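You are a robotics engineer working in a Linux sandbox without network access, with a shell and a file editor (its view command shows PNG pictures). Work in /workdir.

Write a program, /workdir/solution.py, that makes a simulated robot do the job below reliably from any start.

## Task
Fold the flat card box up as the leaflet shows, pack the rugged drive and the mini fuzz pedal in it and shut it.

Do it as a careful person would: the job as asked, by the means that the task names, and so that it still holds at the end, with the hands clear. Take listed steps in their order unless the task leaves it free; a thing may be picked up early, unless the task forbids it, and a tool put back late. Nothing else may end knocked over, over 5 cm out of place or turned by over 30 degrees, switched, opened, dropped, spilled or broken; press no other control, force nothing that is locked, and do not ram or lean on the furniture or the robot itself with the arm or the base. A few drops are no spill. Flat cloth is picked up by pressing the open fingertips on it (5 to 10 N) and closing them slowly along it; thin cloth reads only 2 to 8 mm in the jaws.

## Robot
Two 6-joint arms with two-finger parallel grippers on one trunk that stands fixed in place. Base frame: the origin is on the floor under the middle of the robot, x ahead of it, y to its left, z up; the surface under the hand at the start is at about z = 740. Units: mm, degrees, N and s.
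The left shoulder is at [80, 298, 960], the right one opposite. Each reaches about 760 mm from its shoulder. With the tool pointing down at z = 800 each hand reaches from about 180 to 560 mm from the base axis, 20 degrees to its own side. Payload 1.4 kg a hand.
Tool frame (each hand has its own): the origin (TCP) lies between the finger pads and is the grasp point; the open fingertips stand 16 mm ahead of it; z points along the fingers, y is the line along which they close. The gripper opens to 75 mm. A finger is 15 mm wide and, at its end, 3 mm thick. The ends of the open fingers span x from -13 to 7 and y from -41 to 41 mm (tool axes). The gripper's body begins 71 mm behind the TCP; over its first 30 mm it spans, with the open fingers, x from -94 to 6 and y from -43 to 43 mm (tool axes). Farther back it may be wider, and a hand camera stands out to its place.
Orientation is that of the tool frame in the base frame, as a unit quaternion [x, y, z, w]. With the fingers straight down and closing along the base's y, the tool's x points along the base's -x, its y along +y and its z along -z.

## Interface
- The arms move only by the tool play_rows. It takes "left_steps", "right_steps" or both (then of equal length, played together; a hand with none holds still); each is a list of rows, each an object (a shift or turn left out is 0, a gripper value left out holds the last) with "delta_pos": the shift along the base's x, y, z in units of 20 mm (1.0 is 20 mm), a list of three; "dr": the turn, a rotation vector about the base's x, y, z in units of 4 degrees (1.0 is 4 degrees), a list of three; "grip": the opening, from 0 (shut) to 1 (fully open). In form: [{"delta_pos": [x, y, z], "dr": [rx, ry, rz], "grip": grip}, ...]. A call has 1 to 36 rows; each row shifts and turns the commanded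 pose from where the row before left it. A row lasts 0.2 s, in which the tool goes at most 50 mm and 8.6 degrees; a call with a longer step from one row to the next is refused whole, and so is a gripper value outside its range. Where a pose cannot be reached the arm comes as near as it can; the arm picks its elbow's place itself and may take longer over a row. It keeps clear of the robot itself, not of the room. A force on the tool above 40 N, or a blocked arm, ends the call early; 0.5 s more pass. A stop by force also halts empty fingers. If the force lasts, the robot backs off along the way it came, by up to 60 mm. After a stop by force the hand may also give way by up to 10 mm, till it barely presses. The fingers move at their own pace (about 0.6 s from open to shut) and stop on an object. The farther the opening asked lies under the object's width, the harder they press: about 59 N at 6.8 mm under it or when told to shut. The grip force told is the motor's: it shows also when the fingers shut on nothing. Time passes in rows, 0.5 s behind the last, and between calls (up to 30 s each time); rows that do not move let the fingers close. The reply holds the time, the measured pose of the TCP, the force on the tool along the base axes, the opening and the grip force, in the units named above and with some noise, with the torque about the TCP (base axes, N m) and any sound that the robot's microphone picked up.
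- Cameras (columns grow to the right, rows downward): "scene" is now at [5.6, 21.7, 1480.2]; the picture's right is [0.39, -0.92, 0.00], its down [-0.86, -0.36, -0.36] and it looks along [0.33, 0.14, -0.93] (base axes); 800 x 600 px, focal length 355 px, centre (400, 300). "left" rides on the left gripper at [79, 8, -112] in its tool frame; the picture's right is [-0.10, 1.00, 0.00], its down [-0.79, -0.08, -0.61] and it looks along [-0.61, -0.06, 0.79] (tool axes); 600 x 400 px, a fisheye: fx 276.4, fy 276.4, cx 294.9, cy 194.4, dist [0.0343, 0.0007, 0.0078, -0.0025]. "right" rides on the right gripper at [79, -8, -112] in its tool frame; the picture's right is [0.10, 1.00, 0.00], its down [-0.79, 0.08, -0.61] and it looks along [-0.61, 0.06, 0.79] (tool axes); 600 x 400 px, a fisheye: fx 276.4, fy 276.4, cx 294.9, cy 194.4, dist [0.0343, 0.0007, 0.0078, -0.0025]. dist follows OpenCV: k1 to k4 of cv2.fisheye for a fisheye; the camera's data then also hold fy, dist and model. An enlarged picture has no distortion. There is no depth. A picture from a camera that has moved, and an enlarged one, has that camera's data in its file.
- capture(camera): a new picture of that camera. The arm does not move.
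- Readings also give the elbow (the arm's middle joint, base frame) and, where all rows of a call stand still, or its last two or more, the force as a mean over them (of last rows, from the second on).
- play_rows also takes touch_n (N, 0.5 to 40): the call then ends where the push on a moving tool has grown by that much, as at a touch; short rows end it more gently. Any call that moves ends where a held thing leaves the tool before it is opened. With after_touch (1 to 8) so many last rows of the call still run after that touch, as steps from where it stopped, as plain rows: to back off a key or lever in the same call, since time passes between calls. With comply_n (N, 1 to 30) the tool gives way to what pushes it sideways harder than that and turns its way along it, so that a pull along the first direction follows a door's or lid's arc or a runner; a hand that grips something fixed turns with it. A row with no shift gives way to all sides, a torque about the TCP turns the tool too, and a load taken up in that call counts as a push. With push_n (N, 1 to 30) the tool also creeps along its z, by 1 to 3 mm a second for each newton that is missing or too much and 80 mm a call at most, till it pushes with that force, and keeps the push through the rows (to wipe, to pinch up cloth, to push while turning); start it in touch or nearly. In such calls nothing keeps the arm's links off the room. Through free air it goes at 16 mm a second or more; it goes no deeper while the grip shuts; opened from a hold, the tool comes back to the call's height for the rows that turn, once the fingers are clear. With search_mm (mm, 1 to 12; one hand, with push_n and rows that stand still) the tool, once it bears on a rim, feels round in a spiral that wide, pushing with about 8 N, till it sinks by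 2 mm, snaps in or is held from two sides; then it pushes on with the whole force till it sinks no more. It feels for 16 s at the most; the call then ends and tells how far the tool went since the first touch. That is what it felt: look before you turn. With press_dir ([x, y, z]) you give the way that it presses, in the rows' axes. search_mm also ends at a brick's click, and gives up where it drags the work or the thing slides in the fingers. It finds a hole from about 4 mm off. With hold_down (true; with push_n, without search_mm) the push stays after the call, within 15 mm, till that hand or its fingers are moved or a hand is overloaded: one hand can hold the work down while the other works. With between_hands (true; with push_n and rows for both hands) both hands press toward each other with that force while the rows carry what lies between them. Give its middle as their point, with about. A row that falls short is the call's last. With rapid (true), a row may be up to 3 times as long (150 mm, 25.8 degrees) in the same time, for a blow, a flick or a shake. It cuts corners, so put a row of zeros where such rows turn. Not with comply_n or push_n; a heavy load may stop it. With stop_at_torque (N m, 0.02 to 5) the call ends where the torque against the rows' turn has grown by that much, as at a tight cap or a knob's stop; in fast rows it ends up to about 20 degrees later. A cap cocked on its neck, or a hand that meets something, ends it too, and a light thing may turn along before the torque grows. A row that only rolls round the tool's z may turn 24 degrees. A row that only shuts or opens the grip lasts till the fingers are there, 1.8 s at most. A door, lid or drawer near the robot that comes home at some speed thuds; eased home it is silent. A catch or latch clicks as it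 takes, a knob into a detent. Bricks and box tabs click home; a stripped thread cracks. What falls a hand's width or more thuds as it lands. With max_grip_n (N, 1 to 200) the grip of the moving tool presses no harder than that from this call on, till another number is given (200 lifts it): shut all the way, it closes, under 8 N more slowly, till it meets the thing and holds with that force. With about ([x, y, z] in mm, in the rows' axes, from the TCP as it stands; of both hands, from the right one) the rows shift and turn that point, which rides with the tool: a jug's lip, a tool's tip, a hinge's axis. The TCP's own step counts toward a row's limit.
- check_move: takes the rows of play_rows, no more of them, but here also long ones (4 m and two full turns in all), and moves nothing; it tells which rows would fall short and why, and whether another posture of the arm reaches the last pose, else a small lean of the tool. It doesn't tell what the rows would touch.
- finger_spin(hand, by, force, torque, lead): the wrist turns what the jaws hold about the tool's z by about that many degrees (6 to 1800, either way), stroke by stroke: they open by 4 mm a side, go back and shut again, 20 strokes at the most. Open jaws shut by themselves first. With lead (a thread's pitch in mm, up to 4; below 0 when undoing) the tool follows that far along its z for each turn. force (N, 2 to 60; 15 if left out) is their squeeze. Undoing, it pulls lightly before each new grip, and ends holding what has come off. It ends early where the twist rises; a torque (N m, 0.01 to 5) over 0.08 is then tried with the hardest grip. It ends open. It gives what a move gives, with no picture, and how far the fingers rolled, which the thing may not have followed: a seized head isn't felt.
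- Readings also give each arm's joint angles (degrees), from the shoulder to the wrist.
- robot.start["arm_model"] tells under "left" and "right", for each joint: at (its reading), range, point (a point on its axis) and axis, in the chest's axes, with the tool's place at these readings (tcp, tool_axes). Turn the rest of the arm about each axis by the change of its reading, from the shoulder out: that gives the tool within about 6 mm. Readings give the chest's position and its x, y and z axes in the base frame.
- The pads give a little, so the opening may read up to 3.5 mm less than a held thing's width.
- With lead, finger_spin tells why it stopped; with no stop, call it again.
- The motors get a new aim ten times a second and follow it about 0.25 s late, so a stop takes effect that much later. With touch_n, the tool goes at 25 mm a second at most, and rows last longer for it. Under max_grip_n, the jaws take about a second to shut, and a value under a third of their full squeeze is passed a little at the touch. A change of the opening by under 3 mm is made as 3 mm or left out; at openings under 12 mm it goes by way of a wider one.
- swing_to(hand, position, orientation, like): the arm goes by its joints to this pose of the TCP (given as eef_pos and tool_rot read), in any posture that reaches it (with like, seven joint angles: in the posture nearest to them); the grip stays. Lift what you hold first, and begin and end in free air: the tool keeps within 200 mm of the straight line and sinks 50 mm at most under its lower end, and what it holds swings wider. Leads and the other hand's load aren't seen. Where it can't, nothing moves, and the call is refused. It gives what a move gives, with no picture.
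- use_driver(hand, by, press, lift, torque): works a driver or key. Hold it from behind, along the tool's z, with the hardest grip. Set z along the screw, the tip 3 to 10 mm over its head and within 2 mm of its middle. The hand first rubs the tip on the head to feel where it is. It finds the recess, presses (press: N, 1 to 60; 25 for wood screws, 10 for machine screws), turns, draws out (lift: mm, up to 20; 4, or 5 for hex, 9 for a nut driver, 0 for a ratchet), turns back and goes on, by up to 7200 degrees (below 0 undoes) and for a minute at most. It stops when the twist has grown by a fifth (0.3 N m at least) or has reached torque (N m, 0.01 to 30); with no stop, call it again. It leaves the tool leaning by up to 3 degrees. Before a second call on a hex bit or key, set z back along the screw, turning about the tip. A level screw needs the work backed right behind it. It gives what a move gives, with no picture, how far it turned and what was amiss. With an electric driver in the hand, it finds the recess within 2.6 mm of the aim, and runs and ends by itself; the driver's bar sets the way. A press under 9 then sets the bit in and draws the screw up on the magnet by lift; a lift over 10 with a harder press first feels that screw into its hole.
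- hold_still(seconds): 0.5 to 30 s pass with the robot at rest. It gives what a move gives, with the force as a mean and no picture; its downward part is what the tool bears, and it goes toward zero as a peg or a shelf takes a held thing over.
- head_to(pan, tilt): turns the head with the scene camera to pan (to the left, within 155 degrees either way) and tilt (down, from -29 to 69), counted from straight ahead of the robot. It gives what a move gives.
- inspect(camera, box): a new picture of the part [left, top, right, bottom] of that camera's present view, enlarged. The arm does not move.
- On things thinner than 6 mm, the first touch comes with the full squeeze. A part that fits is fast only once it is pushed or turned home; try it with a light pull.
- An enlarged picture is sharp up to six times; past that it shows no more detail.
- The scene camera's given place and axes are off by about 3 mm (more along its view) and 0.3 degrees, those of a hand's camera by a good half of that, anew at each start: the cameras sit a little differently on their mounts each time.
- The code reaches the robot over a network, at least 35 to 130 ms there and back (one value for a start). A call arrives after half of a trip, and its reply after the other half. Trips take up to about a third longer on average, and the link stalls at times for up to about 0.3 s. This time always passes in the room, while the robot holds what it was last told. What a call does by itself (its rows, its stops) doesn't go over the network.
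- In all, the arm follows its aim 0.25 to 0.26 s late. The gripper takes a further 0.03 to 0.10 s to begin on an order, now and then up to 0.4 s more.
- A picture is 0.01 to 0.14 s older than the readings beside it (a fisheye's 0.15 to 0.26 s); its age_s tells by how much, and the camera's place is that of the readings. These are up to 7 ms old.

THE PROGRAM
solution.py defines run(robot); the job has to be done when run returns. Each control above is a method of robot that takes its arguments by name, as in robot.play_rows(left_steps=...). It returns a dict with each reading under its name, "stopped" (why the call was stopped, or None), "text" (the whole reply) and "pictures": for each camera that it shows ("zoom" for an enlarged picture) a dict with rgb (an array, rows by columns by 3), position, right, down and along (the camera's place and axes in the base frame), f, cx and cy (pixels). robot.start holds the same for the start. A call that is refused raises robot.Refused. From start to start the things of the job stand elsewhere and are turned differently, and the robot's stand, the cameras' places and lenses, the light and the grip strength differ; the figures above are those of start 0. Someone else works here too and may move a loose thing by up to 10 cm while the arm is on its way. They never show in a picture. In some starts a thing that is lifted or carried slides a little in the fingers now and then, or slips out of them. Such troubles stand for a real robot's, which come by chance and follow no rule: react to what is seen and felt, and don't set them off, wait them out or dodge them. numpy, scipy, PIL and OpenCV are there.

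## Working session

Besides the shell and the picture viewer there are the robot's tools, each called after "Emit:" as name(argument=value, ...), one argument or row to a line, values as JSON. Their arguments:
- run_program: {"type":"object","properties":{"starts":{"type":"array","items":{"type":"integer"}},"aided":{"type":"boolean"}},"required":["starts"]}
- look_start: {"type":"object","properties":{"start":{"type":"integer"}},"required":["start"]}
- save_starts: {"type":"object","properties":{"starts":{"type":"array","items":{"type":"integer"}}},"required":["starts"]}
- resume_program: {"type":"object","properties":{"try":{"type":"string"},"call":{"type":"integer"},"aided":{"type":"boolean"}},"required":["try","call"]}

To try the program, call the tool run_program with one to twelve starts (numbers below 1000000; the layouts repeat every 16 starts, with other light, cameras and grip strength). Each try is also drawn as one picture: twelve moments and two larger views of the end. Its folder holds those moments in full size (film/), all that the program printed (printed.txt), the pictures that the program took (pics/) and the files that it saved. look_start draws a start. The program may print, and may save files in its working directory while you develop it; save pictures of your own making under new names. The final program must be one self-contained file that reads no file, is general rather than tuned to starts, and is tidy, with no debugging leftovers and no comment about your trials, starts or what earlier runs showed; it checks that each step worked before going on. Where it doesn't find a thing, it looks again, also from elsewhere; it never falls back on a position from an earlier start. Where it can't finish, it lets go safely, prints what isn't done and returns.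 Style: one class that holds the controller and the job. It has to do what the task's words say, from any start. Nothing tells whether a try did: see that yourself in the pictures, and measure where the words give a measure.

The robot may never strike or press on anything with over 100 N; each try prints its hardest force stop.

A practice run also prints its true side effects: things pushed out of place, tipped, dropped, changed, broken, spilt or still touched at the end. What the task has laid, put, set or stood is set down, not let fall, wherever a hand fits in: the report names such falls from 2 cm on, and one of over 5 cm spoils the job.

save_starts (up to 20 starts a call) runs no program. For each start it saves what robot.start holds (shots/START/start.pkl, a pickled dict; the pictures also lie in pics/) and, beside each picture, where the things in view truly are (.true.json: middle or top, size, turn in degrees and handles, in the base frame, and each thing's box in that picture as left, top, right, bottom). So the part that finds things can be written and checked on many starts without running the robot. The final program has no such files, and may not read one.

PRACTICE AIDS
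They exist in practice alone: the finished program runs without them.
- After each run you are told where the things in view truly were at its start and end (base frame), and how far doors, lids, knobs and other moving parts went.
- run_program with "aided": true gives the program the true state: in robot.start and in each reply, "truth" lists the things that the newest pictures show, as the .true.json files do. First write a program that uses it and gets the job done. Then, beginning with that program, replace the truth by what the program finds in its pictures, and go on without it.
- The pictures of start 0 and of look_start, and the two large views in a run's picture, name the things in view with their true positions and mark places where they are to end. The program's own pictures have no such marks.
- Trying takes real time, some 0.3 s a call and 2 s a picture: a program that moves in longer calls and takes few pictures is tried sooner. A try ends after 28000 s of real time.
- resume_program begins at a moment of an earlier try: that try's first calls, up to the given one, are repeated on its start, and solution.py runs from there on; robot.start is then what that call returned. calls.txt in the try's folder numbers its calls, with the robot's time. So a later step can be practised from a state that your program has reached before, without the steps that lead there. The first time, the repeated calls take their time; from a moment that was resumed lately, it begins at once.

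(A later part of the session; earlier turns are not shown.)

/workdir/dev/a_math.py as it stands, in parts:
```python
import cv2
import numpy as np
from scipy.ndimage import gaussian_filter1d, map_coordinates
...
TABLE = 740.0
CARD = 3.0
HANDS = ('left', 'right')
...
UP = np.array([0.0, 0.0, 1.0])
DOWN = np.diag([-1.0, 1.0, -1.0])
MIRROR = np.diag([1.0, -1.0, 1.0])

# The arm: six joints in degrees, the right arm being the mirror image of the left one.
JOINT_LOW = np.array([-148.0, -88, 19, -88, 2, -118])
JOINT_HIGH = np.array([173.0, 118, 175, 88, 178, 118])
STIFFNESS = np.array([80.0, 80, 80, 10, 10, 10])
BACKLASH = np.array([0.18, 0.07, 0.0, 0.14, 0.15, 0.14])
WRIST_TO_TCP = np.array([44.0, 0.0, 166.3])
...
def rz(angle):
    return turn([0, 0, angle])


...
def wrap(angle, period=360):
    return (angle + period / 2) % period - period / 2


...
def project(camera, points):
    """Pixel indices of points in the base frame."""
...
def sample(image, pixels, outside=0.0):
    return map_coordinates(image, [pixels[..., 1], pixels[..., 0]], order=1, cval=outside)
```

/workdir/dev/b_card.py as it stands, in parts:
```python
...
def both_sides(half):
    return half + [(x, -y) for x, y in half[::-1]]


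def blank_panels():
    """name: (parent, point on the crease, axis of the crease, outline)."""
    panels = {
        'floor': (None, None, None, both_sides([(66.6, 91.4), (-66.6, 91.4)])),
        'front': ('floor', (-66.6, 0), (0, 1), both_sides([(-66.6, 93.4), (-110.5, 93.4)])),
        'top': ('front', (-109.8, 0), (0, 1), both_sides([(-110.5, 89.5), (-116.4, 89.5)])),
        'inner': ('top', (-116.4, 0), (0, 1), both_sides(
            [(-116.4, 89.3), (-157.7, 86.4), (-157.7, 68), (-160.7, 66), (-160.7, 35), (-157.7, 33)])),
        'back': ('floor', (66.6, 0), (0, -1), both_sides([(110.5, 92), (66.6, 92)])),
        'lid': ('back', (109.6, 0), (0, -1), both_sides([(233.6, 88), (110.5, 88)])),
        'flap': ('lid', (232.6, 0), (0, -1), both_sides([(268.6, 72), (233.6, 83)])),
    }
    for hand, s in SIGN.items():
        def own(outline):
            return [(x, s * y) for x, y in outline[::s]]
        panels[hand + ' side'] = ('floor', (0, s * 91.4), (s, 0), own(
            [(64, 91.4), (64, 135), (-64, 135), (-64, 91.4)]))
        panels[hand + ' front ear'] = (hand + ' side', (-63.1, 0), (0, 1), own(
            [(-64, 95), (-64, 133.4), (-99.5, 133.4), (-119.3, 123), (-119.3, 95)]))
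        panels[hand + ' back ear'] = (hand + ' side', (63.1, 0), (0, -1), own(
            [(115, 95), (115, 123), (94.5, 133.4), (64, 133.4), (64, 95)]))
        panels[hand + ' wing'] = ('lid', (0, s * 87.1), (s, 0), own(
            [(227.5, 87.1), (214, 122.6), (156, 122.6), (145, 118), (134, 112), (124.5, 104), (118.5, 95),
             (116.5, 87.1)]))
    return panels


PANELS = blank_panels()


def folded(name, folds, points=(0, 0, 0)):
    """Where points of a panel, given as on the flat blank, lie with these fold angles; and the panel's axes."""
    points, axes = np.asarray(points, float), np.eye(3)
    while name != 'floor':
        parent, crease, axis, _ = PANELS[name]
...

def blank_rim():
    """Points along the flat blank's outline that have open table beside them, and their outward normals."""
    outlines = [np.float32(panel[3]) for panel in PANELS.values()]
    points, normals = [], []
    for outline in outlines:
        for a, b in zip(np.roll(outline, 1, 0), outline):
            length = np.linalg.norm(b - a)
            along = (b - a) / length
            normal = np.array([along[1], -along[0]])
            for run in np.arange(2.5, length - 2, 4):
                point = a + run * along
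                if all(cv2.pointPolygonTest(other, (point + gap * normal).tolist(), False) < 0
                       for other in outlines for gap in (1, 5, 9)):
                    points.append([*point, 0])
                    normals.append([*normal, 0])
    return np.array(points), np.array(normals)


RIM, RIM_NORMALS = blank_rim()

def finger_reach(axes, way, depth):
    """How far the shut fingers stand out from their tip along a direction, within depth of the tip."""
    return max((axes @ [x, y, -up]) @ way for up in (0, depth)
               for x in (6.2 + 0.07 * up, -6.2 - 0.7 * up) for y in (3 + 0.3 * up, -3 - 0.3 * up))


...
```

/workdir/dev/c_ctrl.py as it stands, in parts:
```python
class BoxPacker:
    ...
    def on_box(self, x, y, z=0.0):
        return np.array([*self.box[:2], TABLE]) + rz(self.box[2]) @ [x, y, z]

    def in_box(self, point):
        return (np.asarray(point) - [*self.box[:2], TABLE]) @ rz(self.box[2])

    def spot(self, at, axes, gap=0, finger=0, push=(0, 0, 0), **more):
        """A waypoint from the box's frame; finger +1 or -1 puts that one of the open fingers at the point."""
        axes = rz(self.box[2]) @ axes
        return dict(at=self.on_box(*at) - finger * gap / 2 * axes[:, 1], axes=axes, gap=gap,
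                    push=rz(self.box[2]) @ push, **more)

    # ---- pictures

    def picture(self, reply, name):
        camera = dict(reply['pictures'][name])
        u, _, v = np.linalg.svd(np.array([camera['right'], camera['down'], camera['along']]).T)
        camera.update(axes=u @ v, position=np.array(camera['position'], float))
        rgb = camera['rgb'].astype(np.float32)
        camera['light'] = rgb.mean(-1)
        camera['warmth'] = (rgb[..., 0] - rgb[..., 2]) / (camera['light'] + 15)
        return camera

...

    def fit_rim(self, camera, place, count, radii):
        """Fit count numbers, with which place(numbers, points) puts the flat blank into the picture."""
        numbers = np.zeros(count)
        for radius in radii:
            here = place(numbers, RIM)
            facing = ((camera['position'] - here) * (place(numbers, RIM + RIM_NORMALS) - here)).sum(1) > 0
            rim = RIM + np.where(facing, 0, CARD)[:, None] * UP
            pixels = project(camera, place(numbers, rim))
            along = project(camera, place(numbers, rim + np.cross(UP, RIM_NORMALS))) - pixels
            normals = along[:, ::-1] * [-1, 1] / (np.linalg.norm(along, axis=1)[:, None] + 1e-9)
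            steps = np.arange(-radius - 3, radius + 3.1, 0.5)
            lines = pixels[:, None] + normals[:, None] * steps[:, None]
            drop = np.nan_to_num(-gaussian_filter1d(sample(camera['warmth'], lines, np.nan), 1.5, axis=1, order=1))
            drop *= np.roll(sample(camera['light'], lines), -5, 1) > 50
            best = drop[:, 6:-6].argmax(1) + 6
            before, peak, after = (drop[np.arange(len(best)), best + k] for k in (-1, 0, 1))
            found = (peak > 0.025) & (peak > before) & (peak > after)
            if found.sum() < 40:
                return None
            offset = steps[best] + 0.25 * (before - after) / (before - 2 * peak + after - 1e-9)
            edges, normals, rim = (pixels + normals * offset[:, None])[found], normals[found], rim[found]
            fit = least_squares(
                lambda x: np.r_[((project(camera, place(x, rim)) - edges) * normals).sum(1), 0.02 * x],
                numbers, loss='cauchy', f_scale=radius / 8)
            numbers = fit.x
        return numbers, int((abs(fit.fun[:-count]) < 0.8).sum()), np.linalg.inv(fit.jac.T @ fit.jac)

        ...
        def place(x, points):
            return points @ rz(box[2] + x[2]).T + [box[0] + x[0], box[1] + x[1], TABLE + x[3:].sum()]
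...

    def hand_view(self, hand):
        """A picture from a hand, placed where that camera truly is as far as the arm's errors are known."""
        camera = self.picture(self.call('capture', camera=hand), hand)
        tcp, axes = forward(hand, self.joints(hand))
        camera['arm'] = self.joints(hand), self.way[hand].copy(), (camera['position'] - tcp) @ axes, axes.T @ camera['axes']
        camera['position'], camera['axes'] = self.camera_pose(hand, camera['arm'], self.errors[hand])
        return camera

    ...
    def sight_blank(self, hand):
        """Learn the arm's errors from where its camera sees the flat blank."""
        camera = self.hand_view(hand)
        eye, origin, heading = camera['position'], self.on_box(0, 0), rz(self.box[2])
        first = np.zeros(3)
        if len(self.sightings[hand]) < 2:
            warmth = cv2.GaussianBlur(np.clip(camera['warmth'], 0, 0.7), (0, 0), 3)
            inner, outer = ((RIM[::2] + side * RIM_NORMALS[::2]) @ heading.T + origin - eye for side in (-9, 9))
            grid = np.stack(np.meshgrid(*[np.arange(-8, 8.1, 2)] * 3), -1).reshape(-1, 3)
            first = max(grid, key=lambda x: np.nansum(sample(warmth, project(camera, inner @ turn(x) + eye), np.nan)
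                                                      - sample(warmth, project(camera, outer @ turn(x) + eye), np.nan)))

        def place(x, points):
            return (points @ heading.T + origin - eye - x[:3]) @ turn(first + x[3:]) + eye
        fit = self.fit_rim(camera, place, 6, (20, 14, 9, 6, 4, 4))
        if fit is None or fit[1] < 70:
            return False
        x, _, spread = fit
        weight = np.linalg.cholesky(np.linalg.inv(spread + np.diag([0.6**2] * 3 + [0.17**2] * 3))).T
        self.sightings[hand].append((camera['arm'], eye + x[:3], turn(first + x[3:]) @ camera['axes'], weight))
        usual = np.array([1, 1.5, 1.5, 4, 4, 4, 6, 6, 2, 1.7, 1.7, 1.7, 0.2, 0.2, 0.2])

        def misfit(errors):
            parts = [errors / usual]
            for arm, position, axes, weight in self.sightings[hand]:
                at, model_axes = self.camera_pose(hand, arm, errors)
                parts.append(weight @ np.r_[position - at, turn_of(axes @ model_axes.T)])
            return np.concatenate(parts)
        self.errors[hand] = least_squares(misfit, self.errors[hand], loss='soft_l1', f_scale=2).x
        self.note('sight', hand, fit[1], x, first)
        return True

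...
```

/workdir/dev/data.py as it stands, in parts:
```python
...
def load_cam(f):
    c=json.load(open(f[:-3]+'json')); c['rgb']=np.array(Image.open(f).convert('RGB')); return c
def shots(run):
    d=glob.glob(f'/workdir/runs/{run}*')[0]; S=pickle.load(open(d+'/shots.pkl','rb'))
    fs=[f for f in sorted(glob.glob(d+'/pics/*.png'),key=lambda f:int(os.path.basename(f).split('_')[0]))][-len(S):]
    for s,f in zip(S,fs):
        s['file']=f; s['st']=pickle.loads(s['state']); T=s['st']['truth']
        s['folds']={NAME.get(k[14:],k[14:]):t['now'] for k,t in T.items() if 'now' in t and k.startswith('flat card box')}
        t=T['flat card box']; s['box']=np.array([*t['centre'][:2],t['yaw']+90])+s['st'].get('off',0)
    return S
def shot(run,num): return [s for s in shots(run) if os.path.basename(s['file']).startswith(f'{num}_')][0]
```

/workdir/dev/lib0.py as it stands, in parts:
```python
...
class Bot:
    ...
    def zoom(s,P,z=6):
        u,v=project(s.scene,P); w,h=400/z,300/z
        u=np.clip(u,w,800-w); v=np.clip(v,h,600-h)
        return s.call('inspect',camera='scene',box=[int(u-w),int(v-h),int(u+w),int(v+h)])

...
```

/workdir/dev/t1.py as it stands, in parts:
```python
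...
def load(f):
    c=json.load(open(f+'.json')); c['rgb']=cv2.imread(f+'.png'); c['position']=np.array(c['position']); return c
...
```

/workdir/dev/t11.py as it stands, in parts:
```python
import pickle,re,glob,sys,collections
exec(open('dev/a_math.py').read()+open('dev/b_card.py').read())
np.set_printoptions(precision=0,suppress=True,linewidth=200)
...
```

```bash
cd /workdir && python3 - <<'E'
s=open('dev/b_card.py').read()
s=s.replace("""        'inner': ('top', (-116.4, 0), (0, 1), both_sides(
            [(-116.4, 89.3), (-157.7, 86.4), (-157.7, 68), (-160.7, 66), (-160.7, 35), (-157.7, 33)])),
""","""        'inner': ('top', (-116.4, 0), (0, 1), both_sides([(-116.4, 89.3), (-157.7, 86.4)])),
""")
s=s.replace("""        panels[hand + ' side'] = ""","""        panels[hand + ' tab'] = ('inner', (-157.7, 0), (0, 1), own(
            [(-157.7, 68), (-160.7, 66), (-160.7, 35), (-157.7, 33)]))
        panels[hand + ' side'] = """)
s=s.replace("PANELS = blank_panels()\n","""PANELS = blank_panels()
LID = ('back', 'lid', 'flap', 'left wing', 'right wing')
FRONT = ('front', 'top', 'inner', 'left tab', 'right tab')
TRAY = ('floor', 'front', 'left side', 'right side')
FLUTE = 7.66
ITEMS = {'drive': (96, 54, 18), 'pedal': (92, 40, 27)}
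""")
i=s.index('def blank_rim'); j=s.index('def finger_reach')
s=s[:i]+'''def prism(outline, height):
    return np.array([(x, y, z) for x, y in outline for z in (0, height)], float)


def box_solids(folds):
    return {name: folded(name, folds, prism(panel[3], CARD))[0] for name, panel in PANELS.items()}


def item_solids(name):
    length, width, height = ITEMS[name]
    return {name: prism(both_sides([(length / 2, width / 2), (-length / 2, width / 2)]), height)}


def placed(pose, points):
    """From the frame of a thing at pose (x, y, heading) on the table into the base frame."""
    return np.asarray(points) @ rz(pose[2]).T + [pose[0], pose[1], TABLE]


def unplaced(pose, points):
    return (np.asarray(points) - [pose[0], pose[1], TABLE]) @ rz(pose[2])


def cast(points, eye):
    """Where the lines of sight through these points meet the plane z = 0."""
    return eye[:2] + (points[..., :2] - eye[:2]) * eye[2] / (eye[2] - points[..., 2:])


def outward(steps):
    return steps[:, ::-1] * [1, -1] / (np.linalg.norm(steps, axis=1)[:, None] + 1e-9)


def silhouette(solids, names, eye):
    """Points where the named convex solids stand against open table, and the outline's direction at each."""
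    rims = {name: corners[cv2.convexHull(np.float32(cast(corners, eye)), returnPoints=False)[:, 0]]
            for name, corners in solids.items()}
    points, ways = [], []
    for name in names:
        for a, b in zip(rims[name], np.roll(rims[name], -1, 0)):
            length = np.linalg.norm(b - a)
            for run in np.arange(2.5, length - 2, 4):
                ways.append((b - a) / length)
                points.append(a + run * ways[-1])
    points, ways = np.array(points), np.array(ways)
    flat = cast(points, eye)
    beside = flat + np.array([1, 4, 7])[:, None, None] * outward(cast(points + ways, eye) - flat)
    clear = np.ones(len(points), bool)
    for rim in rims.values():
        rim = cast(rim, eye)
        normals = outward(np.roll(rim, -1, 0) - rim)
        clear &= (beside @ normals.T > (rim * normals).sum(1)).any(2).all(0)
    return points[clear], ways[clear]


'''+s[j:]
open('dev/b_card.py','w').write(s)

s=open('dev/c_ctrl.py').read()
i=s.index('    # ---- pictures')
ctrl,vis=s[:i],s[i:]
ctrl=ctrl.replace("return np.array([*self.box[:2], TABLE]) + rz(self.box[2]) @ [x, y, z]","return placed(self.box, [x, y, z])").replace("return (np.asarray(point) - [*self.box[:2], TABLE]) @ rz(self.box[2])","return unplaced(self.box, point)")
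open('dev/c_ctrl.py','w').write(ctrl)
vis=vis.replace("""        camera['warmth'] = (rgb[..., 0] - rgb[..., 2]) / (camera['light'] + 15)
""","""        for name, mix in TINTS.items():
            camera[name] = rgb @ np.float32(mix) / (camera['light'] + 15)
""")
i=vis.index('    def fit_rim'); j=vis.index('    def hand_view')
vis=vis[:i]+'''    def from_above(self, camera, image):
        """The picture as a map of the table, indexed like MAP."""
        pixels = np.float32(project(camera, MAP))
        return cv2.remap(cv2.GaussianBlur(image, (0, 0), camera['f'] / 600), pixels, None, cv2.INTER_LINEAR,
                         borderMode=cv2.BORDER_REPLICATE)

    def search(self, camera, tint, solids, names, pose, reach, sweep):
        """The pose within reach mm and sweep degrees at which a thing's outline stands out best."""
        view = self.from_above(camera, camera[tint])
        view = np.clip(view - self.table_tint[tint], 0, 0.35)
        near = np.linalg.norm(MAP[..., :2] - pose[:2], axis=2) < reach
        best = -np.inf, pose
        for heading in pose[2] + np.arange(-sweep, sweep + 1, 3):
            eye = unplaced([*pose[:2], heading], camera['position'])
            points, ways = silhouette(solids, names, eye)
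            flat = cast(points, eye)
            normals = outward(cast(points + ways, eye) - flat)
            half = int(np.linalg.norm(flat, axis=1).max() / CELL) + 4
            kernel = np.zeros((2 * half + 1,) * 2, np.float32)
            for side in (-1, 1):
                cells = np.rint((flat + 4 * side * normals) @ rz(heading)[:2, :2].T / CELL).astype(int) + half
                np.add.at(kernel, tuple(cells.T), -side / len(cells))
            scores = cv2.filter2D(view, -1, kernel)[near]
            if scores.max() > best[0]:
                best = scores.max(), np.array([*MAP[near][scores.argmax(), :2], heading])
        return best[1]

    def fit_rim(self, camera, tint, outline, place, count, radii):
        """Fit count numbers, with which place(numbers, points) lays an outline on the picture's edges.

        Gives the numbers, how many of the outline's points agree, and the numbers' covariance."""
        numbers = np.zeros(count)
        for radius in radii:
            rim, ways = outline
            pixels = project(camera, place(numbers, rim))
            normals = -outward(project(camera, place(numbers, rim + ways)) - pixels)
            steps = np.arange(-radius - 3, radius + 3.1, 0.5)
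            lines = pixels[:, None] + normals[:, None] * steps[:, None]
            drop = np.nan_to_num(-gaussian_filter1d(sample(camera[tint], lines, np.nan), 1.5, axis=1, order=1))
            drop *= np.roll(sample(camera['light'], lines), -5, 1) > 30
            best = drop[:, 6:-6].argmax(1) + 6
            before, peak, after = (drop[np.arange(len(best)), best + k] for k in (-1, 0, 1))
            found = (peak > 0.02) & (peak > before) & (peak > after)
            if found.sum() < 20:
                return numbers, 0, None
            offset = steps[best] + 0.25 * (before - after) / (before - 2 * peak + after - 1e-9)
            edges, normals, rim = (pixels + normals * offset[:, None])[found], normals[found], rim[found]
            fit = least_squares(
                lambda x: np.r_[((project(camera, place(x, rim)) - edges) * normals).sum(1), 0.02 * x],
                numbers, loss='cauchy', f_scale=radius / 8)
            numbers = fit.x
        agreeing = int((abs(fit.fun[:-count]) < max(0.8, camera['f'] / 800)).sum())
        return numbers, agreeing, np.linalg.inv(fit.jac.T @ fit.jac)

    def locate(self, camera, tint, solids, names, pose, reach, sweep, count=3):
        """A thing's pose, the share of its outline that the picture bears out, and with count 4 its height's error."""
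        pose = self.search(camera, tint, solids, names, pose, reach, sweep)
        outline = silhouette(solids, names, unplaced(pose, camera['position']))
        scale = max(camera['f'] / 800, 0.8)
        change, agreeing, _ = self.fit_rim(camera, tint, outline, lambda x, points: placed(pose + x[:3], points) + x[3:].sum() * UP,
                                           count, [round(scale * radius) for radius in (9, 5, 3)])
        return pose + change[:3], agreeing / len(outline[0]), change[3:].sum()

    def fluted_angle(self, camera, name):
        """A panel's fold angle, from where the flutes in its cut edge show; None if they don't."""
        corners = np.array(PANELS[name][3])
        runs = [np.linspace(a, b, int(abs(b[0] - a[0]))) for a, b in zip(corners, corners[1:])
                if abs(b[0] - a[0]) > 1.5 * abs(b[1] - a[1])]
        edge = np.concatenate(runs)
        shifts = np.arange(-2.25, 2.3, 0.75) if 'ear' in name else np.zeros(1)
        rows = np.array([[np.c_[edge, np.full(len(edge), z + shift)] for shift in shifts] for z in (0.75, 2.25)])
        angles, scores = np.arange(-30.0, 140), []
        for angle in angles:
            points = placed(self.box, folded(name, {**self.folds, name: angle}, rows)[0])
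            low, high = np.log(sample(camera['light'], project(camera, points)) + 10)
            waves = np.exp(2j * np.pi * edge[:, 0] / FLUTE)
            parts = np.cumsum([len(run) for run in runs[:-1]])
            strength = sum(abs(part @ (wave - wave.mean()))
                           for part, wave in zip(np.split(high - low, parts, 1), np.split(waves, parts)))
            scores.append((strength * (1 - 0.05 * abs(shifts))).max() / len(edge))
        self.score = max(scores), max(s for a, s in zip(angles, scores) if abs(a - angles[np.argmax(scores)]) > 12)
        return angles[np.argmax(scores)] if max(scores) > 0.12 else None

    def outlined_angles(self, camera, names, **ranges):
        """The fold angles, from their ranges, with which the named panels' outline fits the picture best."""
        eye = self.in_box(camera['position'])
        tint = np.clip(cv2.GaussianBlur(camera['card'], (0, 0), 1.5) - self.table_tint['card'], 0, 0.35)

        def score(angles):
            points, ways = silhouette(box_solids({**self.folds, **dict(zip(ranges, angles))}), names, eye)
            pixels = project(camera, placed(self.box, points))
            normals = camera['f'] / 400 * outward(project(camera, placed(self.box, points + ways)) - pixels)
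            return np.nansum(sample(tint, pixels + normals, np.nan) - sample(tint, pixels - normals, np.nan) - 0.12)
        return dict(zip(ranges, max(product(*ranges.values()), key=score)))

'''+vis[j:]
vis=vis.replace("""        first = np.zeros(3)
""","""        rim, ways = silhouette(box_solids({}), PANELS, self.in_box(eye))
        first = np.zeros(3)
""").replace("camera['warmth']","camera['card']").replace("((RIM[::2] + side * RIM_NORMALS[::2]) @ heading.T + origin - eye for side in (-9, 9))","(placed(self.box, rim + side * np.cross(ways, UP))[::2] - eye for side in (-9, 9))")
vis=vis.replace("eye, origin, heading = camera['position'], self.on_box(0, 0), rz(self.box[2])","eye = camera['position']").replace("(points @ heading.T + origin - eye - x[:3])","(placed(self.box, points) - eye - x[:3])")
vis=vis.replace("""        fit = self.fit_rim(camera, place, 6, (20, 14, 9, 6, 4, 4))
        if fit is None or fit[1] < 70:
            return False
        x, _, spread = fit
""","""        x, agreeing, spread = self.fit_rim(camera, 'card', (rim, ways), place, 6, (20, 14, 9, 6, 4, 4))
        if agreeing < 70:
            return False
""").replace("fit[1], x, first","agreeing, x, first")
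open('dev/c_see.py','w').write(vis)
s=open('dev/a_math.py').read()
s=s.replace("import cv2\n","from itertools import product\n\nimport cv2\n",1).replace("MIRROR = np.diag([1.0, -1.0, 1.0])\n","""MIRROR = np.diag([1.0, -1.0, 1.0])

# Mixes of red, green and blue in which each thing stands out from the table, and the grid of the table's map.
TINTS = {'card': (1, 0, -1), 'drive': (1, -1, 0), 'pedal': (0, -1, 1)}
CELL = 3.0
MAP = np.stack(np.meshgrid(np.arange(90, 850, CELL), np.arange(-480, 560, CELL), TABLE, indexing='ij'), -1)[:, :, 0]
""")
open('dev/a_math.py','w').write(s)
E
cat > dev/v1.py <<'E'
import sys,time
exec(''.join(open(f'/workdir/dev/{f}.py').read() for f in 'a_math b_card c_ctrl c_see data'.split()))
d=BoxPacker.__new__(BoxPacker)
for s in map(int,sys.argv[1:]):
    st=pickle.load(open(f'/workdir/shots/{s}/start.pkl','rb')); c=d.picture(st,'scene')
    T=json.load(open(f'/workdir/shots/{s}/pics/000_scene.true.json')); T={t['name']:t for t in (T if isinstance(T,list) else T['things'])}
    V={k:d.from_above(c,c[k]) for k in TINTS}; m=(abs(MAP[...,0]-500)<150)&(abs(MAP[...,1])<300)&(abs(V['drive'])<.13)&(d.from_above(c,c['light'])>80)
    d.table_tint={k:np.median(v[m]) for k,v in V.items()}; out=[s,np.array(list(d.table_tint.values()))*100]
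    t0=time.time()
    for n,k in (('flat card box','card'),('rugged drive','drive'),('mini fuzz pedal','pedal')):
        S=box_solids({}) if k=='card' else item_solids(k)
        p=d.search(c,k,S,S,np.array([430,0 if k!='card' else 100,0.]),380,180 if k=='card' else 90)
        p,sh,_=d.locate(c,k,S,S,p,30,9)
        if n in T: e=p-[*T[n]['centre'][:2],T[n]['yaw']+90]; e[2]=wrap(e[2],360 if k=='card' else 180); out+=[k[0],e.round().astype(int),round(sh,2)]
        else: out+=[k[0],'hidden',round(sh,2)]
    print(*out)
print(time.time()-t0, T.get('mini fuzz pedal'))
E
python3 dev/v1.py $(seq 0 35)
```

```text
0 [ 25.7   5.9 -19.8] c [-3  2  0] 0.97 d [1 1 0] 0.97 p [-4  3  0] 0.59
1 [ 25.9   7.5 -18.3] c [-2  0  0] 0.8 d [236 184  60] 0.68 p [ 3 -3  1] 0.7
2 [ 25.7   8.5 -17. ] c [-1 -5  0] 0.98 d [323  96   2] 0.55 p [ 2 -6 -4] 0.47
3 [ 18.7   3.8 -14.9] c [ 3  3 -1] 0.88 d [-108 -122  -76] 0.39 p [5 3 0] 0.8
4 [ 24.8   8.7 -16.3] c [1 1 0] 0.87 d [-123 -107   -4] 0.38 p [3 0 2] 0.7
5 [ 28.6   9.4 -19.2] c [ 1 -1  0] 0.79 d [ 5 -3 -1] 0.96 p [ 5 -2 -2] 0.74
6 [ 20.1   5.  -15.2] c [4 3 0] 0.96 d [249  89 -72] 0.64 p [ 6  1 -6] 0.47
7 [ 17.6   4.2 -13.5] c [4 6 0] 0.75 d [-179 -163  -52] 0.39 p [ 8  5 -4] 0.59
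8 [ 21.    3.2 -17.8] c [0 1 0] 0.75 d [2 0 0] 0.9 p [ 2  0 -3] 0.64
9 [ 22.4   6.5 -15.9] c [6 5 0] 0.75 d [259 107   4] 0.61 p [5 8 0] 0.49
10 [ 28.2   9.7 -18.4] c [-2  4  0] 0.77 d [-102  -91   17] 0.39 p [ 5  4 -1] 0.81
11 [ 26.    6.9 -18.6] c [ 4 -2  0] 0.81 d [ -65 -124   20] 0.4 p [ 6 -4 -6] 0.53
12 [ 20.6   5.1 -15.6] c [0 3 0] 0.49 d [-127 -112   39] 0.36 p [-2  4  4] 0.39
13 [ 17.2   1.1 -16.1] c [ 1 -1  0] 0.57 d [264  86  54] 0.64 p [ 8 -2 -5] 0.39
14 [ 24.9   6.9 -18.1] c [ 5 -2  0] 0.87 d [256 144  83] 0.57 p [ 9 -2 -4] 0.49
15 [ 27.3   8.1 -19.1] c [-4  1  0] 0.62 d [231  79 -54] 0.53 p [-4  2 -1] 0.47
16 [ 22.7   6.8 -15.8] c [-4  3  0] 0.96 d [247 115  56] 0.71 p [1 4 0] 0.66
17 [ 19.    2.6 -16.4] c [ 3 -8  0] 0.72 d [242 172  61] 0.61 p [ 7 -9  1] 0.66
18 [ 23.2   7.8 -15.3] c [-1 -2  0] 0.84 d [319  99   3] 0.57 p [ 2 -3 -4] 0.5
19 [ 26.4   7.5 -18.8] c [-1  5  0] 0.89 d [-105 -121  -76] 0.46 p [6 4 0] 0.84
20 [ 19.7   3.3 -16.6] c [-5  2  0] 0.9 d [-128 -107   -4] 0.4 p [-1  0  2] 0.77
21 [ 25.2   8.6 -16.5] c [-1  4  0] 0.95 d [-173 -129   69] 0.4 p [ 4  4 -2] 0.66
22 [ 26.    8.2 -17.7] c [2 0 0] 0.96 d [-162 -126  -68] 0.38 p [2 2 0] 0.57
23 [ 18.5   4.6 -13.9] c [-3 -1  0] 0.69 d [137  18 -70] 0.71 p [ 2 -1 -3] 0.58
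24 [ 24.9   8.3 -16.6] c [1 2 1] 0.73 d [241 164  73] 0.64 p [ 4  1 -2] 0.66
25 [ 25.6   8.1 -17.6] c [ 0 -3  0] 0.74 d [-164 -120   11] 0.38 p [ 3 -5  1] 0.64
26 [ 23.7   6.2 -17.6] c [3 2 0] 0.93 d [8 1 1] 0.6 p [ 7  2 -1] 0.68
27 [ 27.    7.5 -19.4] c [-1 -3  0] 0.73 d [ 4 -1  1] 0.72 p [ 2 -5 -6] 0.57
28 [ 25.5   5.7 -20.2] c [-1 -6  0] 0.4 d [-127 -120   39] 0.36 p [  6 -10   1] 0.51
29 [ 23.    6.6 -16.3] c [ 0  3 -1] 0.55 d [253  86  56] 0.59 p [ 3  3 -5] 0.45
30 [ 17.9   4.2 -13.8] c [-7  1  0] 0.45 d [-163 -134   87] 0.4 p [-3  2 -4] 0.51
31 [16.9  7.4 -9.4] c [4 3 0] 0.78 d [236  81 -55] 0.7 p [ 2  4 -1] 0.59
32 [ 15.4   0.8 -14.5] c [-6 -2  0] 0.81 d [-2 -4  0] 0.96 p [-4 -1  0] 0.66
33 [ 25.6   7.2 -18.4] c [-3 -3  0] 0.72 d [263 183  55] 0.56 p [ 2 -4  0] 0.8
34 [ 19.9   2.2 -17.8] c [ 0 -4  0] 0.85 d [ 3 -4  0] 0.51 p [ 2 -4 -5] 0.49
35 [ 32.5  11.1 -21.3] c [ 1 -5  0] 0.92 d [ 5 -2  0] 0.56 p [ 5 -4  0] 0.8
2.206089735031128 {'name': 'mini fuzz pedal', 'centre': [410.0, 9.0, 756.0], 'size': [40.0, 92.0, 33.0], 'yaw': -86.0, 'tilt': 0, 'foot_top_z': [740.0, 773.0], 'box': [405, 329, 424, 370]}
```

```bash
cd /workdir && cat > /tmp/t.py <<'E'
exec(''.join(open(f'/workdir/dev/{f}.py').read() for f in 'a_math b_card c_ctrl c_see data'.split()))
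d=BoxPacker.__new__(BoxPacker); ims=[]
for s in list(range(0,14))+list(range(16,26)):
    st=pickle.load(open(f'/workdir/shots/{s}/start.pkl','rb')); c=d.picture(st,'scene')
    T=json.load(open(f'/workdir/shots/{s}/pics/000_scene.true.json')); T={t['name']:t for t in (T if isinstance(T,list) else T['things'])}
    u,v=project(c,T['rugged drive']['centre']).astype(int); ims.append(cv2.resize(c['rgb'][v-35:v+35,u-35:u+35,::-1],(170,170),interpolation=cv2.INTER_CUBIC))
top=np.vstack([np.hstack(ims[i:i+8]) for i in (0,8,16)])
z=[cv2.imread(sorted(glob.glob(f'runs/{r}/pics/*zoom.png'))[0]) for r in ('007_start2','022_start13')]
cv2.imwrite('/workdir/pics/m.png',np.vstack([top,np.hstack([cv2.resize(i,(680,510)) for i in z])]))
E
python3 /tmp/t.py
```

```text
(no output)
```

View /workdir/pics/m.png

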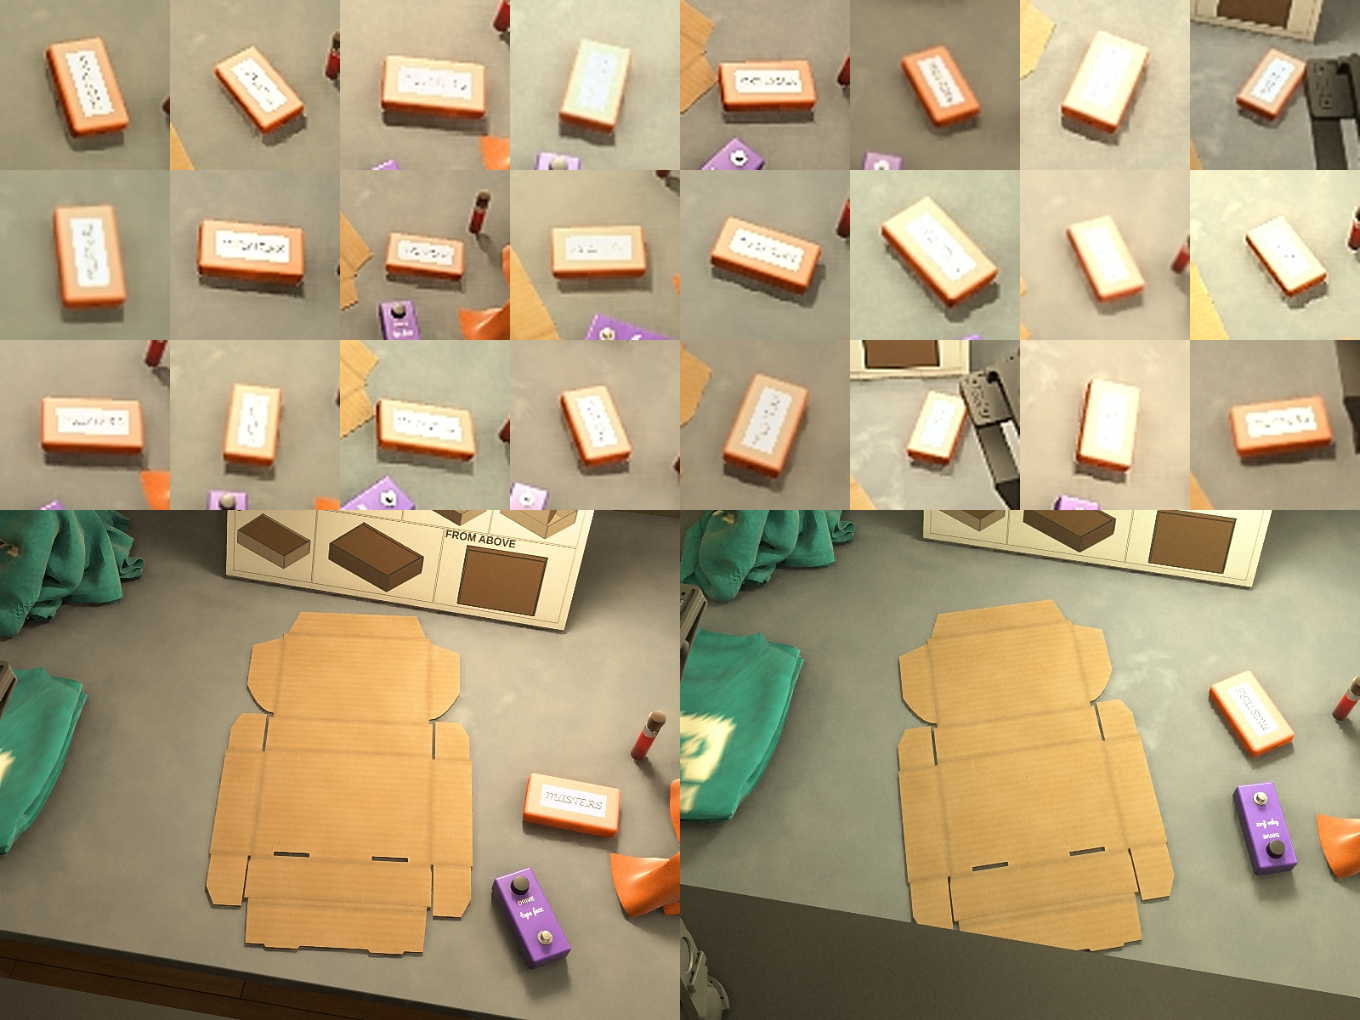

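```bash
cd /workdir && python3 - <<'E'
s=open('dev/c_see.py').read()
s=s.replace("""        for name, mix in TINTS.items():
            camera[name] = rgb @ np.float32(mix) / (camera['light'] + 15)
""","""        red, green, blue = np.moveaxis(rgb, -1, 0) / (camera['light'] + 15)
        camera.update(card=red - blue, pedal=blue - green, drive=red - green + rgb[..., 0] / 200,
                      scale=camera['f'] / (camera['position'][2] - TABLE) * 0.9)
""")
s=s.replace("camera['f'] / 600","1.5 * camera['scale']").replace("max(0.8, camera['f'] / 800)","max(0.8, 1.1 * camera['scale'])").replace("max(camera['f'] / 800, 0.8)","max(camera['scale'], 0.8)").replace("camera['f'] / 400","2 * camera['scale']")
s=s.replace("""        view = self.from_above(camera, camera[tint])
        view = np.clip(view - self.table_tint[tint], 0, 0.35)
""","""        slopes = np.array(np.gradient(self.from_above(camera, camera[tint])))
        slopes /= np.linalg.norm(slopes, axis=0) + 0.03
""")
s=s.replace("""            half = int(np.linalg.norm(flat, axis=1).max() / CELL) + 4
            kernel = np.zeros((2 * half + 1,) * 2, np.float32)
            for side in (-1, 1):
                cells = np.rint((flat + 4 * side * normals) @ rz(heading)[:2, :2].T / CELL).astype(int) + half
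                np.add.at(kernel, tuple(cells.T), -side / len(cells))
            scores = cv2.filter2D(view, -1, kernel)[near]
""","""            cells = np.rint(rz(heading)[:2, :2] @ flat.T / CELL).astype(int)
            half, scores = abs(cells).max(), 0
            for slope, parts in zip(slopes, rz(heading)[:2, :2] @ normals.T):
                kernel = np.zeros((2 * half + 1,) * 2, np.float32)
                np.add.at(kernel, tuple(cells + half), -parts / len(parts))
                scores += cv2.filter2D(slope, -1, kernel)[near]
""")
s=s.replace("tint = np.clip(cv2.GaussianBlur(camera['card'], (0, 0), 1.5) - self.table_tint['card'], 0, 0.35)","tint = cv2.GaussianBlur(camera['card'], (0, 0), camera['scale'])")
s=s.replace("return np.nansum(sample(tint, pixels + normals, np.nan) - sample(tint, pixels - normals, np.nan) - 0.12)","contrast = sample(tint, pixels + normals, np.nan) - sample(tint, pixels - normals, np.nan)\n            return np.nansum(np.tanh(contrast / 0.3) - 0.35)")
open('dev/c_see.py','w').write(s)
s=open('dev/a_math.py').read()
s=s.replace("""# Mixes of red, green and blue in which each thing stands out from the table, and the grid of the table's map.
TINTS = {'card': (1, 0, -1), 'drive': (1, -1, 0), 'pedal': (0, -1, 1)}
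""","# The grid on which pictures are laid out as a map of the table.\n")
open('dev/a_math.py','w').write(s)
s=open('dev/v1.py').read()
i=s.index("    V={k"); j=s.index("    t0=")
s=s[:i]+"    out=[s]\n"+s[j:]
s=s.replace("out+=[k[0],e.round().astype(int),round(sh,2)]","e0=e*[1,1,0] if k=='card' else e0; out+=[k[0],(e-e0).round().astype(int) if k!='card' else int(abs(e).max()),round(sh,2)]").replace(", T.get('mini fuzz pedal')","")
open('dev/v1.py','w').write(s)
E
sed -i "s/(92, 40, 27)/(92, 40, 33)/" dev/b_card.py; python3 dev/v1.py $(seq 0 35)
```

```text
0 c 2 0.97 d [ 3 -1 -3] 0.55 p [-4  1 -1] 0.55
1 c 2 0.8 d [ 3  0 -3] 0.64 p [-3  1  1] 0.59
2 c 4 0.98 d [ 5 -1  0] 0.64 p [ 3 -1 -6] 0.38
3 c 3 0.88 d [ 2 -1  1] 0.7 p [2 0 0] 0.78
4 c 1 0.87 d [5 1 0] 0.68 p [ 3 -2  3] 0.53
5 c 1 0.79 d [ 4 -1 -3] 0.66 p [-4 -1 -2] 0.76
6 c 4 0.96 d [ 4 -2  0] 0.57 p [ 4 -2 -1] 0.5
7 c 5 0.75 d [ 5 -2  0] 0.74 p [ 4  0 -5] 0.5
8 c 1 0.75 d [ 2 -1 -1] 0.75 p [ 2 -1 -3] 0.54
9 c 6 0.75 d [ 4  1 -1] 0.61 p [-4  4  2] 0.38
10 c 3 0.77 d [6 0 1] 0.68 p [ 7  0 -2] 0.74
11 c 3 0.81 d [ 3  1 -3] 0.7 p [ 5 -3  0] 0.62
12 c 3 0.49 d [ 5 -3  0] 0.68 p [ 6 -5  1] 0.45
13 c 1 0.57 d [ 5  0 -3] 0.59 p [ 8 -4  0] 0.46
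14 c 4 0.87 d [-155 -137   85] 0.44 p [ 4  1 -5] 0.38
15 c 4 0.62 d [-168  -66  -59] 0.41 p [-3  3  0] 0.46
16 c 3 0.96 d [ 3  0 -1] 0.61 p [ 5  1 -1] 0.67
17 c 8 0.72 d [ 2 -2 -1] 0.53 p [ 4 -1  1] 0.58
18 c 1 0.84 d [ 5 -1  0] 0.65 p [ 2  0 -6] 0.41
19 c 4 0.89 d [7 0 1] 0.71 p [ 7 -1  1] 0.77
20 c 4 0.9 d [4 0 0] 0.61 p [ 4 -1  1] 0.5
21 c 3 0.95 d [ 4  0 -3] 0.69 p [-4 -1 -2] 0.71
22 c 1 0.96 d [5 0 0] 0.76 p [-2  4  0] 0.47
23 c 2 0.69 d [ 3 -2  0] 0.76 p [ 5  1 -5] 0.5
24 c 1 0.73 d [-157 -139   78] 0.45 p [ 3  0 -3] 0.54
25 c 2 0.74 d [4 0 0] 0.65 p [-3  3  2] 0.54
26 c 2 0.93 d [6 1 1] 0.64 p [ 4  0 -2] 0.55
27 c 3 0.73 d [6 1 1] 0.65 p [-2  2  0] 0.51
28 c 6 0.4 d [ 5 -3 -1] 0.62 p [ 8 -4  1] 0.49
29 c 2 0.55 d [ 1 -2  0] 0.49 p [ 4  1 -7] 0.37
30 c 6 0.45 d [ 1  3 -3] 0.56 p [ 3  1 -5] 0.42
31 c 3 0.78 d [ 3 -1  0] 0.74 p [-5  2  0] 0.56
32 c 5 0.81 d [ 3 -2 -3] 0.68 p [2 1 0] 0.67
33 c 3 0.72 d [ 2  1 -1] 0.78 p [ 4 -1  0] 0.6
34 c 4 0.85 d [ 4  0 -1] 0.57 p [ 2  1 -6] 0.41
35 c 5 0.92 d [5 1 1] 0.79 p [4 2 0] 0.78
3.5471651554107666
```

```bash
cd /workdir && cat > /tmp/t.py <<'E'
exec(''.join(open(f'/workdir/dev/{f}.py').read() for f in 'a_math b_card c_ctrl c_see data'.split()))
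d=BoxPacker.__new__(BoxPacker); D=[]
for s in list(range(0,14))+[24]:
    st=pickle.load(open(f'/workdir/shots/{s}/start.pkl','rb')); c=d.picture(st,'scene')
    T=json.load(open(f'/workdir/shots/{s}/pics/000_scene.true.json')); T={t['name']:np.array([*t['centre'][:2],t.get('yaw',0)+90]) for t in (T if isinstance(T,list) else T['things']) if 'centre' in t}
    p,sh,h=d.locate(c,'card',box_solids({}),PANELS,T['flat card box'],15,3,4); c['position']=c['position']-[*(p-T['flat card box'])[:2],h]
    D.append((c,T))
for n,k,opts in (('rugged drive','drive',[(96,54,0,18),(94,52,3,16),(93,51,3,17),(92,50,2,17),(95,53,5,15),(94,52,5,17)]),('mini fuzz pedal','pedal',[(92,40,0,24),(92,40,0,20),(91,39,1,20),(91,39,1,18),(90,38,1,21)])):
    for l,w,a,b in opts:
        S={k:prism(both_sides([(l/2,w/2),(-l/2,w/2)]),b-a)+[0,0,a]}; E=[]
        for c,T in D:
            p,sh,_=d.locate(c,k,S,S,T[n],20,9); E.append([*(p-T[n]),sh*100])
        print(k,l,w,a,b,np.mean(E,0),np.std(E,0),min(e[3] for e in E))
E
python3 /tmp/t.py
```

```text
drive 96 54 0 18 [ 3.9 -0.6 -1.1 63.6] [1.1 1.  1.7 7.1] 47.5
drive 94 52 3 16 [ 1.8 -0.5  0.3 86.9] [ 1.3  0.9  0.5 17.5] 47.368421052631575
drive 93 51 3 17 [ 1.3 -0.6  0.4 82.1] [ 1.4  1.1  0.6 18.1] 47.368421052631575
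drive 92 50 2 17 [ 1.4 -1.   0.5 77. ] [ 1.4  1.4  0.6 15.9] 47.2972972972973
drive 95 53 5 15 [ 1.5 -0.5  0.3 87.5] [ 1.3  0.7  0.5 16.8] 46.05263157894737
drive 94 52 5 17 [ 0.7 -0.4  0.4 85.8] [ 1.3  1.   0.6 16.8] 47.2972972972973
pedal 92 40 0 24 [ 2.9 -0.7 -1.4 67.3] [ 2.   1.   2.2 14.8] 43.05555555555556
pedal 92 40 0 20 [ 3.9 -1.3 -0.7 78.8] [ 1.4  1.1  1.6 13.7] 55.714285714285715
pedal 91 39 1 20 [ 3.4 -1.  -0.1 85.7] [ 1.3  1.1  0.9 13. ] 64.28571428571429
pedal 91 39 1 18 [ 4.2 -1.2 -0.1 90. ] [ 1.3  1.2  0.4 15.3] 52.85714285714286
pedal 90 38 1 21 [ 3.2 -0.9 -0.1 89.6] [ 1.3  1.1  0.6 11.9] 62.857142857142854
```

```bash
cd /workdir && python3 - <<'E'
s=open('dev/b_card.py').read()
s=s.replace("ITEMS = {'drive': (96, 54, 18), 'pedal': (92, 40, 33)}","ITEMS = {'drive': (94, 52, 17), 'pedal': (91, 39, 20)}")
s=s.replace("""def prism(outline, height):
    return np.array([(x, y, z) for x, y in outline for z in (0, height)], float)""","""def prism(outline, *heights):
    return np.array([(x, y, z) for x, y in outline for z in heights], float)""").replace("prism(panel[3], CARD)","prism(panel[3], 0, CARD)").replace("width / 2)]), height)","width / 2)]), 5, height)")
open('dev/b_card.py','w').write(s)
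E
cat > /tmp/t.py <<'E'
import time
exec(''.join(open(f'/workdir/dev/{f}.py').read() for f in 'a_math b_card c_ctrl c_see data'.split()))
d=BoxPacker.__new__(BoxPacker); SE=[h+' '+k for k in ('side','front ear','back ear') for h in HANDS]
for run,num in (('050',144),('050',170),('050',189),('050',204),('057',221),('057',281),('057',305),('081',464),('081',463),('081',499),('081',515)):
    s=shot(run,num); c=d.picture({'pictures':{'z':load_cam(s['file'])}},'z'); c['position']=c['position']+s['st']['scene_shift']
    if run=='081' and num<500: s['folds'].update(back=46,lid=5)
    F=s['folds']; d.folds=dict(F); t0=time.time()
    d.box,sh,_=d.locate(c,'card',box_solids(F),TRAY if run=='081' else LID+FRONT,s['box']+[8,-8,4],40,12)
    print(run,num,d.box-s['box'],round(sh,2),round(time.time()-t0,1),end=' ')
    if num==463: d.box=s['box']
    if run=='081': print(d.outlined_angles(c,LID,back=range(30,91,5),lid=range(0,80,5)),F['back'],F['lid'],d.outlined_angles(c,LID,flap=range(0,120,5)),end=' ')
    if run=='057': print(d.outlined_angles(c,FRONT,front=range(0,91,5),top=range(0,91,8)),F['front'],F['top'],end=' ')
    for n in SE[:2]+['left wing','right wing'] if run=='081' else SE:
        a=d.fluted_angle(c,n); print(''.join(w[0] for w in n.split()),a,round(F[n]),'(%.2f %.2f)'%d.score,end='; ')
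        if a is not None: d.folds[n]=a
    print(round(time.time()-t0,1))
E
python3 /tmp/t.py
```

```text
050 144 [ 0.3  1.  -0.1] 0.39 0.1 ls 85.0 85 (0.44 0.02); rs None 11 (0.05 0.04); lfe -12.0 -12 (0.35 0.10); rfe None 0 (0.08 0.07); lbe -11.0 -12 (0.39 0.14); rbe None 0 (0.11 0.10); 0.3
050 170 [ 0.3  0.4 -0.1] 0.48 0.1 ls 86.0 85 (0.23 0.03); rs 85.0 85 (0.45 0.03); lfe -12.0 -12 (0.37 0.11); rfe -10.0 -10 (0.37 0.13); lbe None -12 (0.10 0.08); rbe -11.0 -10 (0.30 0.12); 0.3
050 189 [0.9 0.5 0.2] 0.42 0.1 ls 86.0 85 (0.54 0.01); rs 76.0 76 (0.26 0.06); lfe -11.0 -12 (0.33 0.09); rfe 82.0 82 (0.40 0.09); lbe -10.0 -12 (0.34 0.13); rbe 36.0 94 (0.14 0.09); 0.3
050 204 [0.8 1.3 0.2] 0.49 0.1 ls 85.0 85 (0.37 0.08); rs 76.0 76 (0.55 0.02); lfe 84.0 84 (0.32 0.11); rfe 82.0 82 (0.39 0.11); lbe 99.0 93 (0.21 0.14); rbe 95.0 94 (0.27 0.12); 0.3Traceback (most recent call last):
  File "/tmp/t.py", line 5, in <module>
    s=shot(run,num); c=d.picture({'pictures':{'z':load_cam(s['file'])}},'z'); c['position']=c['position']+s['st']['scene_shift']
  File "<string>", line 698, in shot
IndexError: list index out of range
```

```bash
cd /workdir && sed -i "s/('050',144),('050',170),('050',189),('050',204),('057',221),//; s/('057',281),('057',305)/('057_',281),('057_',305)/; s/run=='057'/run=='057_'/" /tmp/t.py; ls -d runs/057*; python3 - <<'E'
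import pickle,glob
S=pickle.load(open(glob.glob('runs/057*')[0]+'/shots.pkl','rb')); print([s['n'] for s in S],len(S),len(glob.glob('runs/057*/pics/*.png')))
E
python3 /tmp/t.py
```

```text
runs/057_start13
[187, 189, 192, 200, 202, 206, 210, 214, 216, 218, 220, 222, 224, 226, 228, 230, 232, 235, 239, 241, 243, 245, 247, 249, 251, 253, 255, 258] 28 29
057_ 281 [1.  1.  0.1] 0.17 0.2 {'front': 50, 'top': 16} 51.3 54.1 ls None 86 (0.04 0.03); rs 85.0 85 (0.34 0.03); lfe None 84 (0.08 0.06); rfe None 83 (0.12 0.09); lbe 96.0 92 (0.20 0.14); rbe -30.0 94 (0.14 0.12); 0.9
057_ 305 [0.8 0.5 0. ] 0.48 0.1 {'front': 70, 'top': 80} 89.7 69.8 ls 89.0 88 (0.57 0.02); rs 88.0 88 (0.47 0.03); lfe None 90 (0.08 0.08); rfe None 90 (0.08 0.07); lbe 93.0 92 (0.29 0.13); rbe 36.0 94 (0.13 0.06); 0.9
081 464 [1.3 1.1 0.5] 0.81 0.1 {'back': 45, 'lid': 5} 46 5 {'flap': 0} ls 89.0 89 (0.59 0.02); rs 88.0 89 (0.55 0.01); lw 104.0 104 (0.42 0.01); rw 98.0 101 (0.23 0.04); 0.9
081 463 [ 0.5  3.4 -2.1] 0.09 0.1 {'back': 35, 'lid': 15} 46 5 {'flap': 75} ls 88.0 89 (0.16 0.02); rs 89.0 89 (0.31 0.03); lw 101.0 104 (0.42 0.02); rw 104.0 101 (0.33 0.01); 0.9
081 499 [1.2 1.2 0.5] 0.85 0.1 {'back': 50, 'lid': 0} 46 5 {'flap': 0} ls 89.0 89 (0.62 0.02); rs 88.0 89 (0.57 0.02); lw 104.0 104 (0.41 0.04); rw 98.0 101 (0.16 0.04); 0.9
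081 515 [ 0.9  1.5 -0.2] 0.46 0.1 {'back': 90, 'lid': 60} 90.7 59.8 {'flap': 0} ls None 89 (0.07 0.03); rs 88.0 89 (0.19 0.04); lw None 103 (0.06 0.06); rw None 101 (0.05 0.04); 0.9
```

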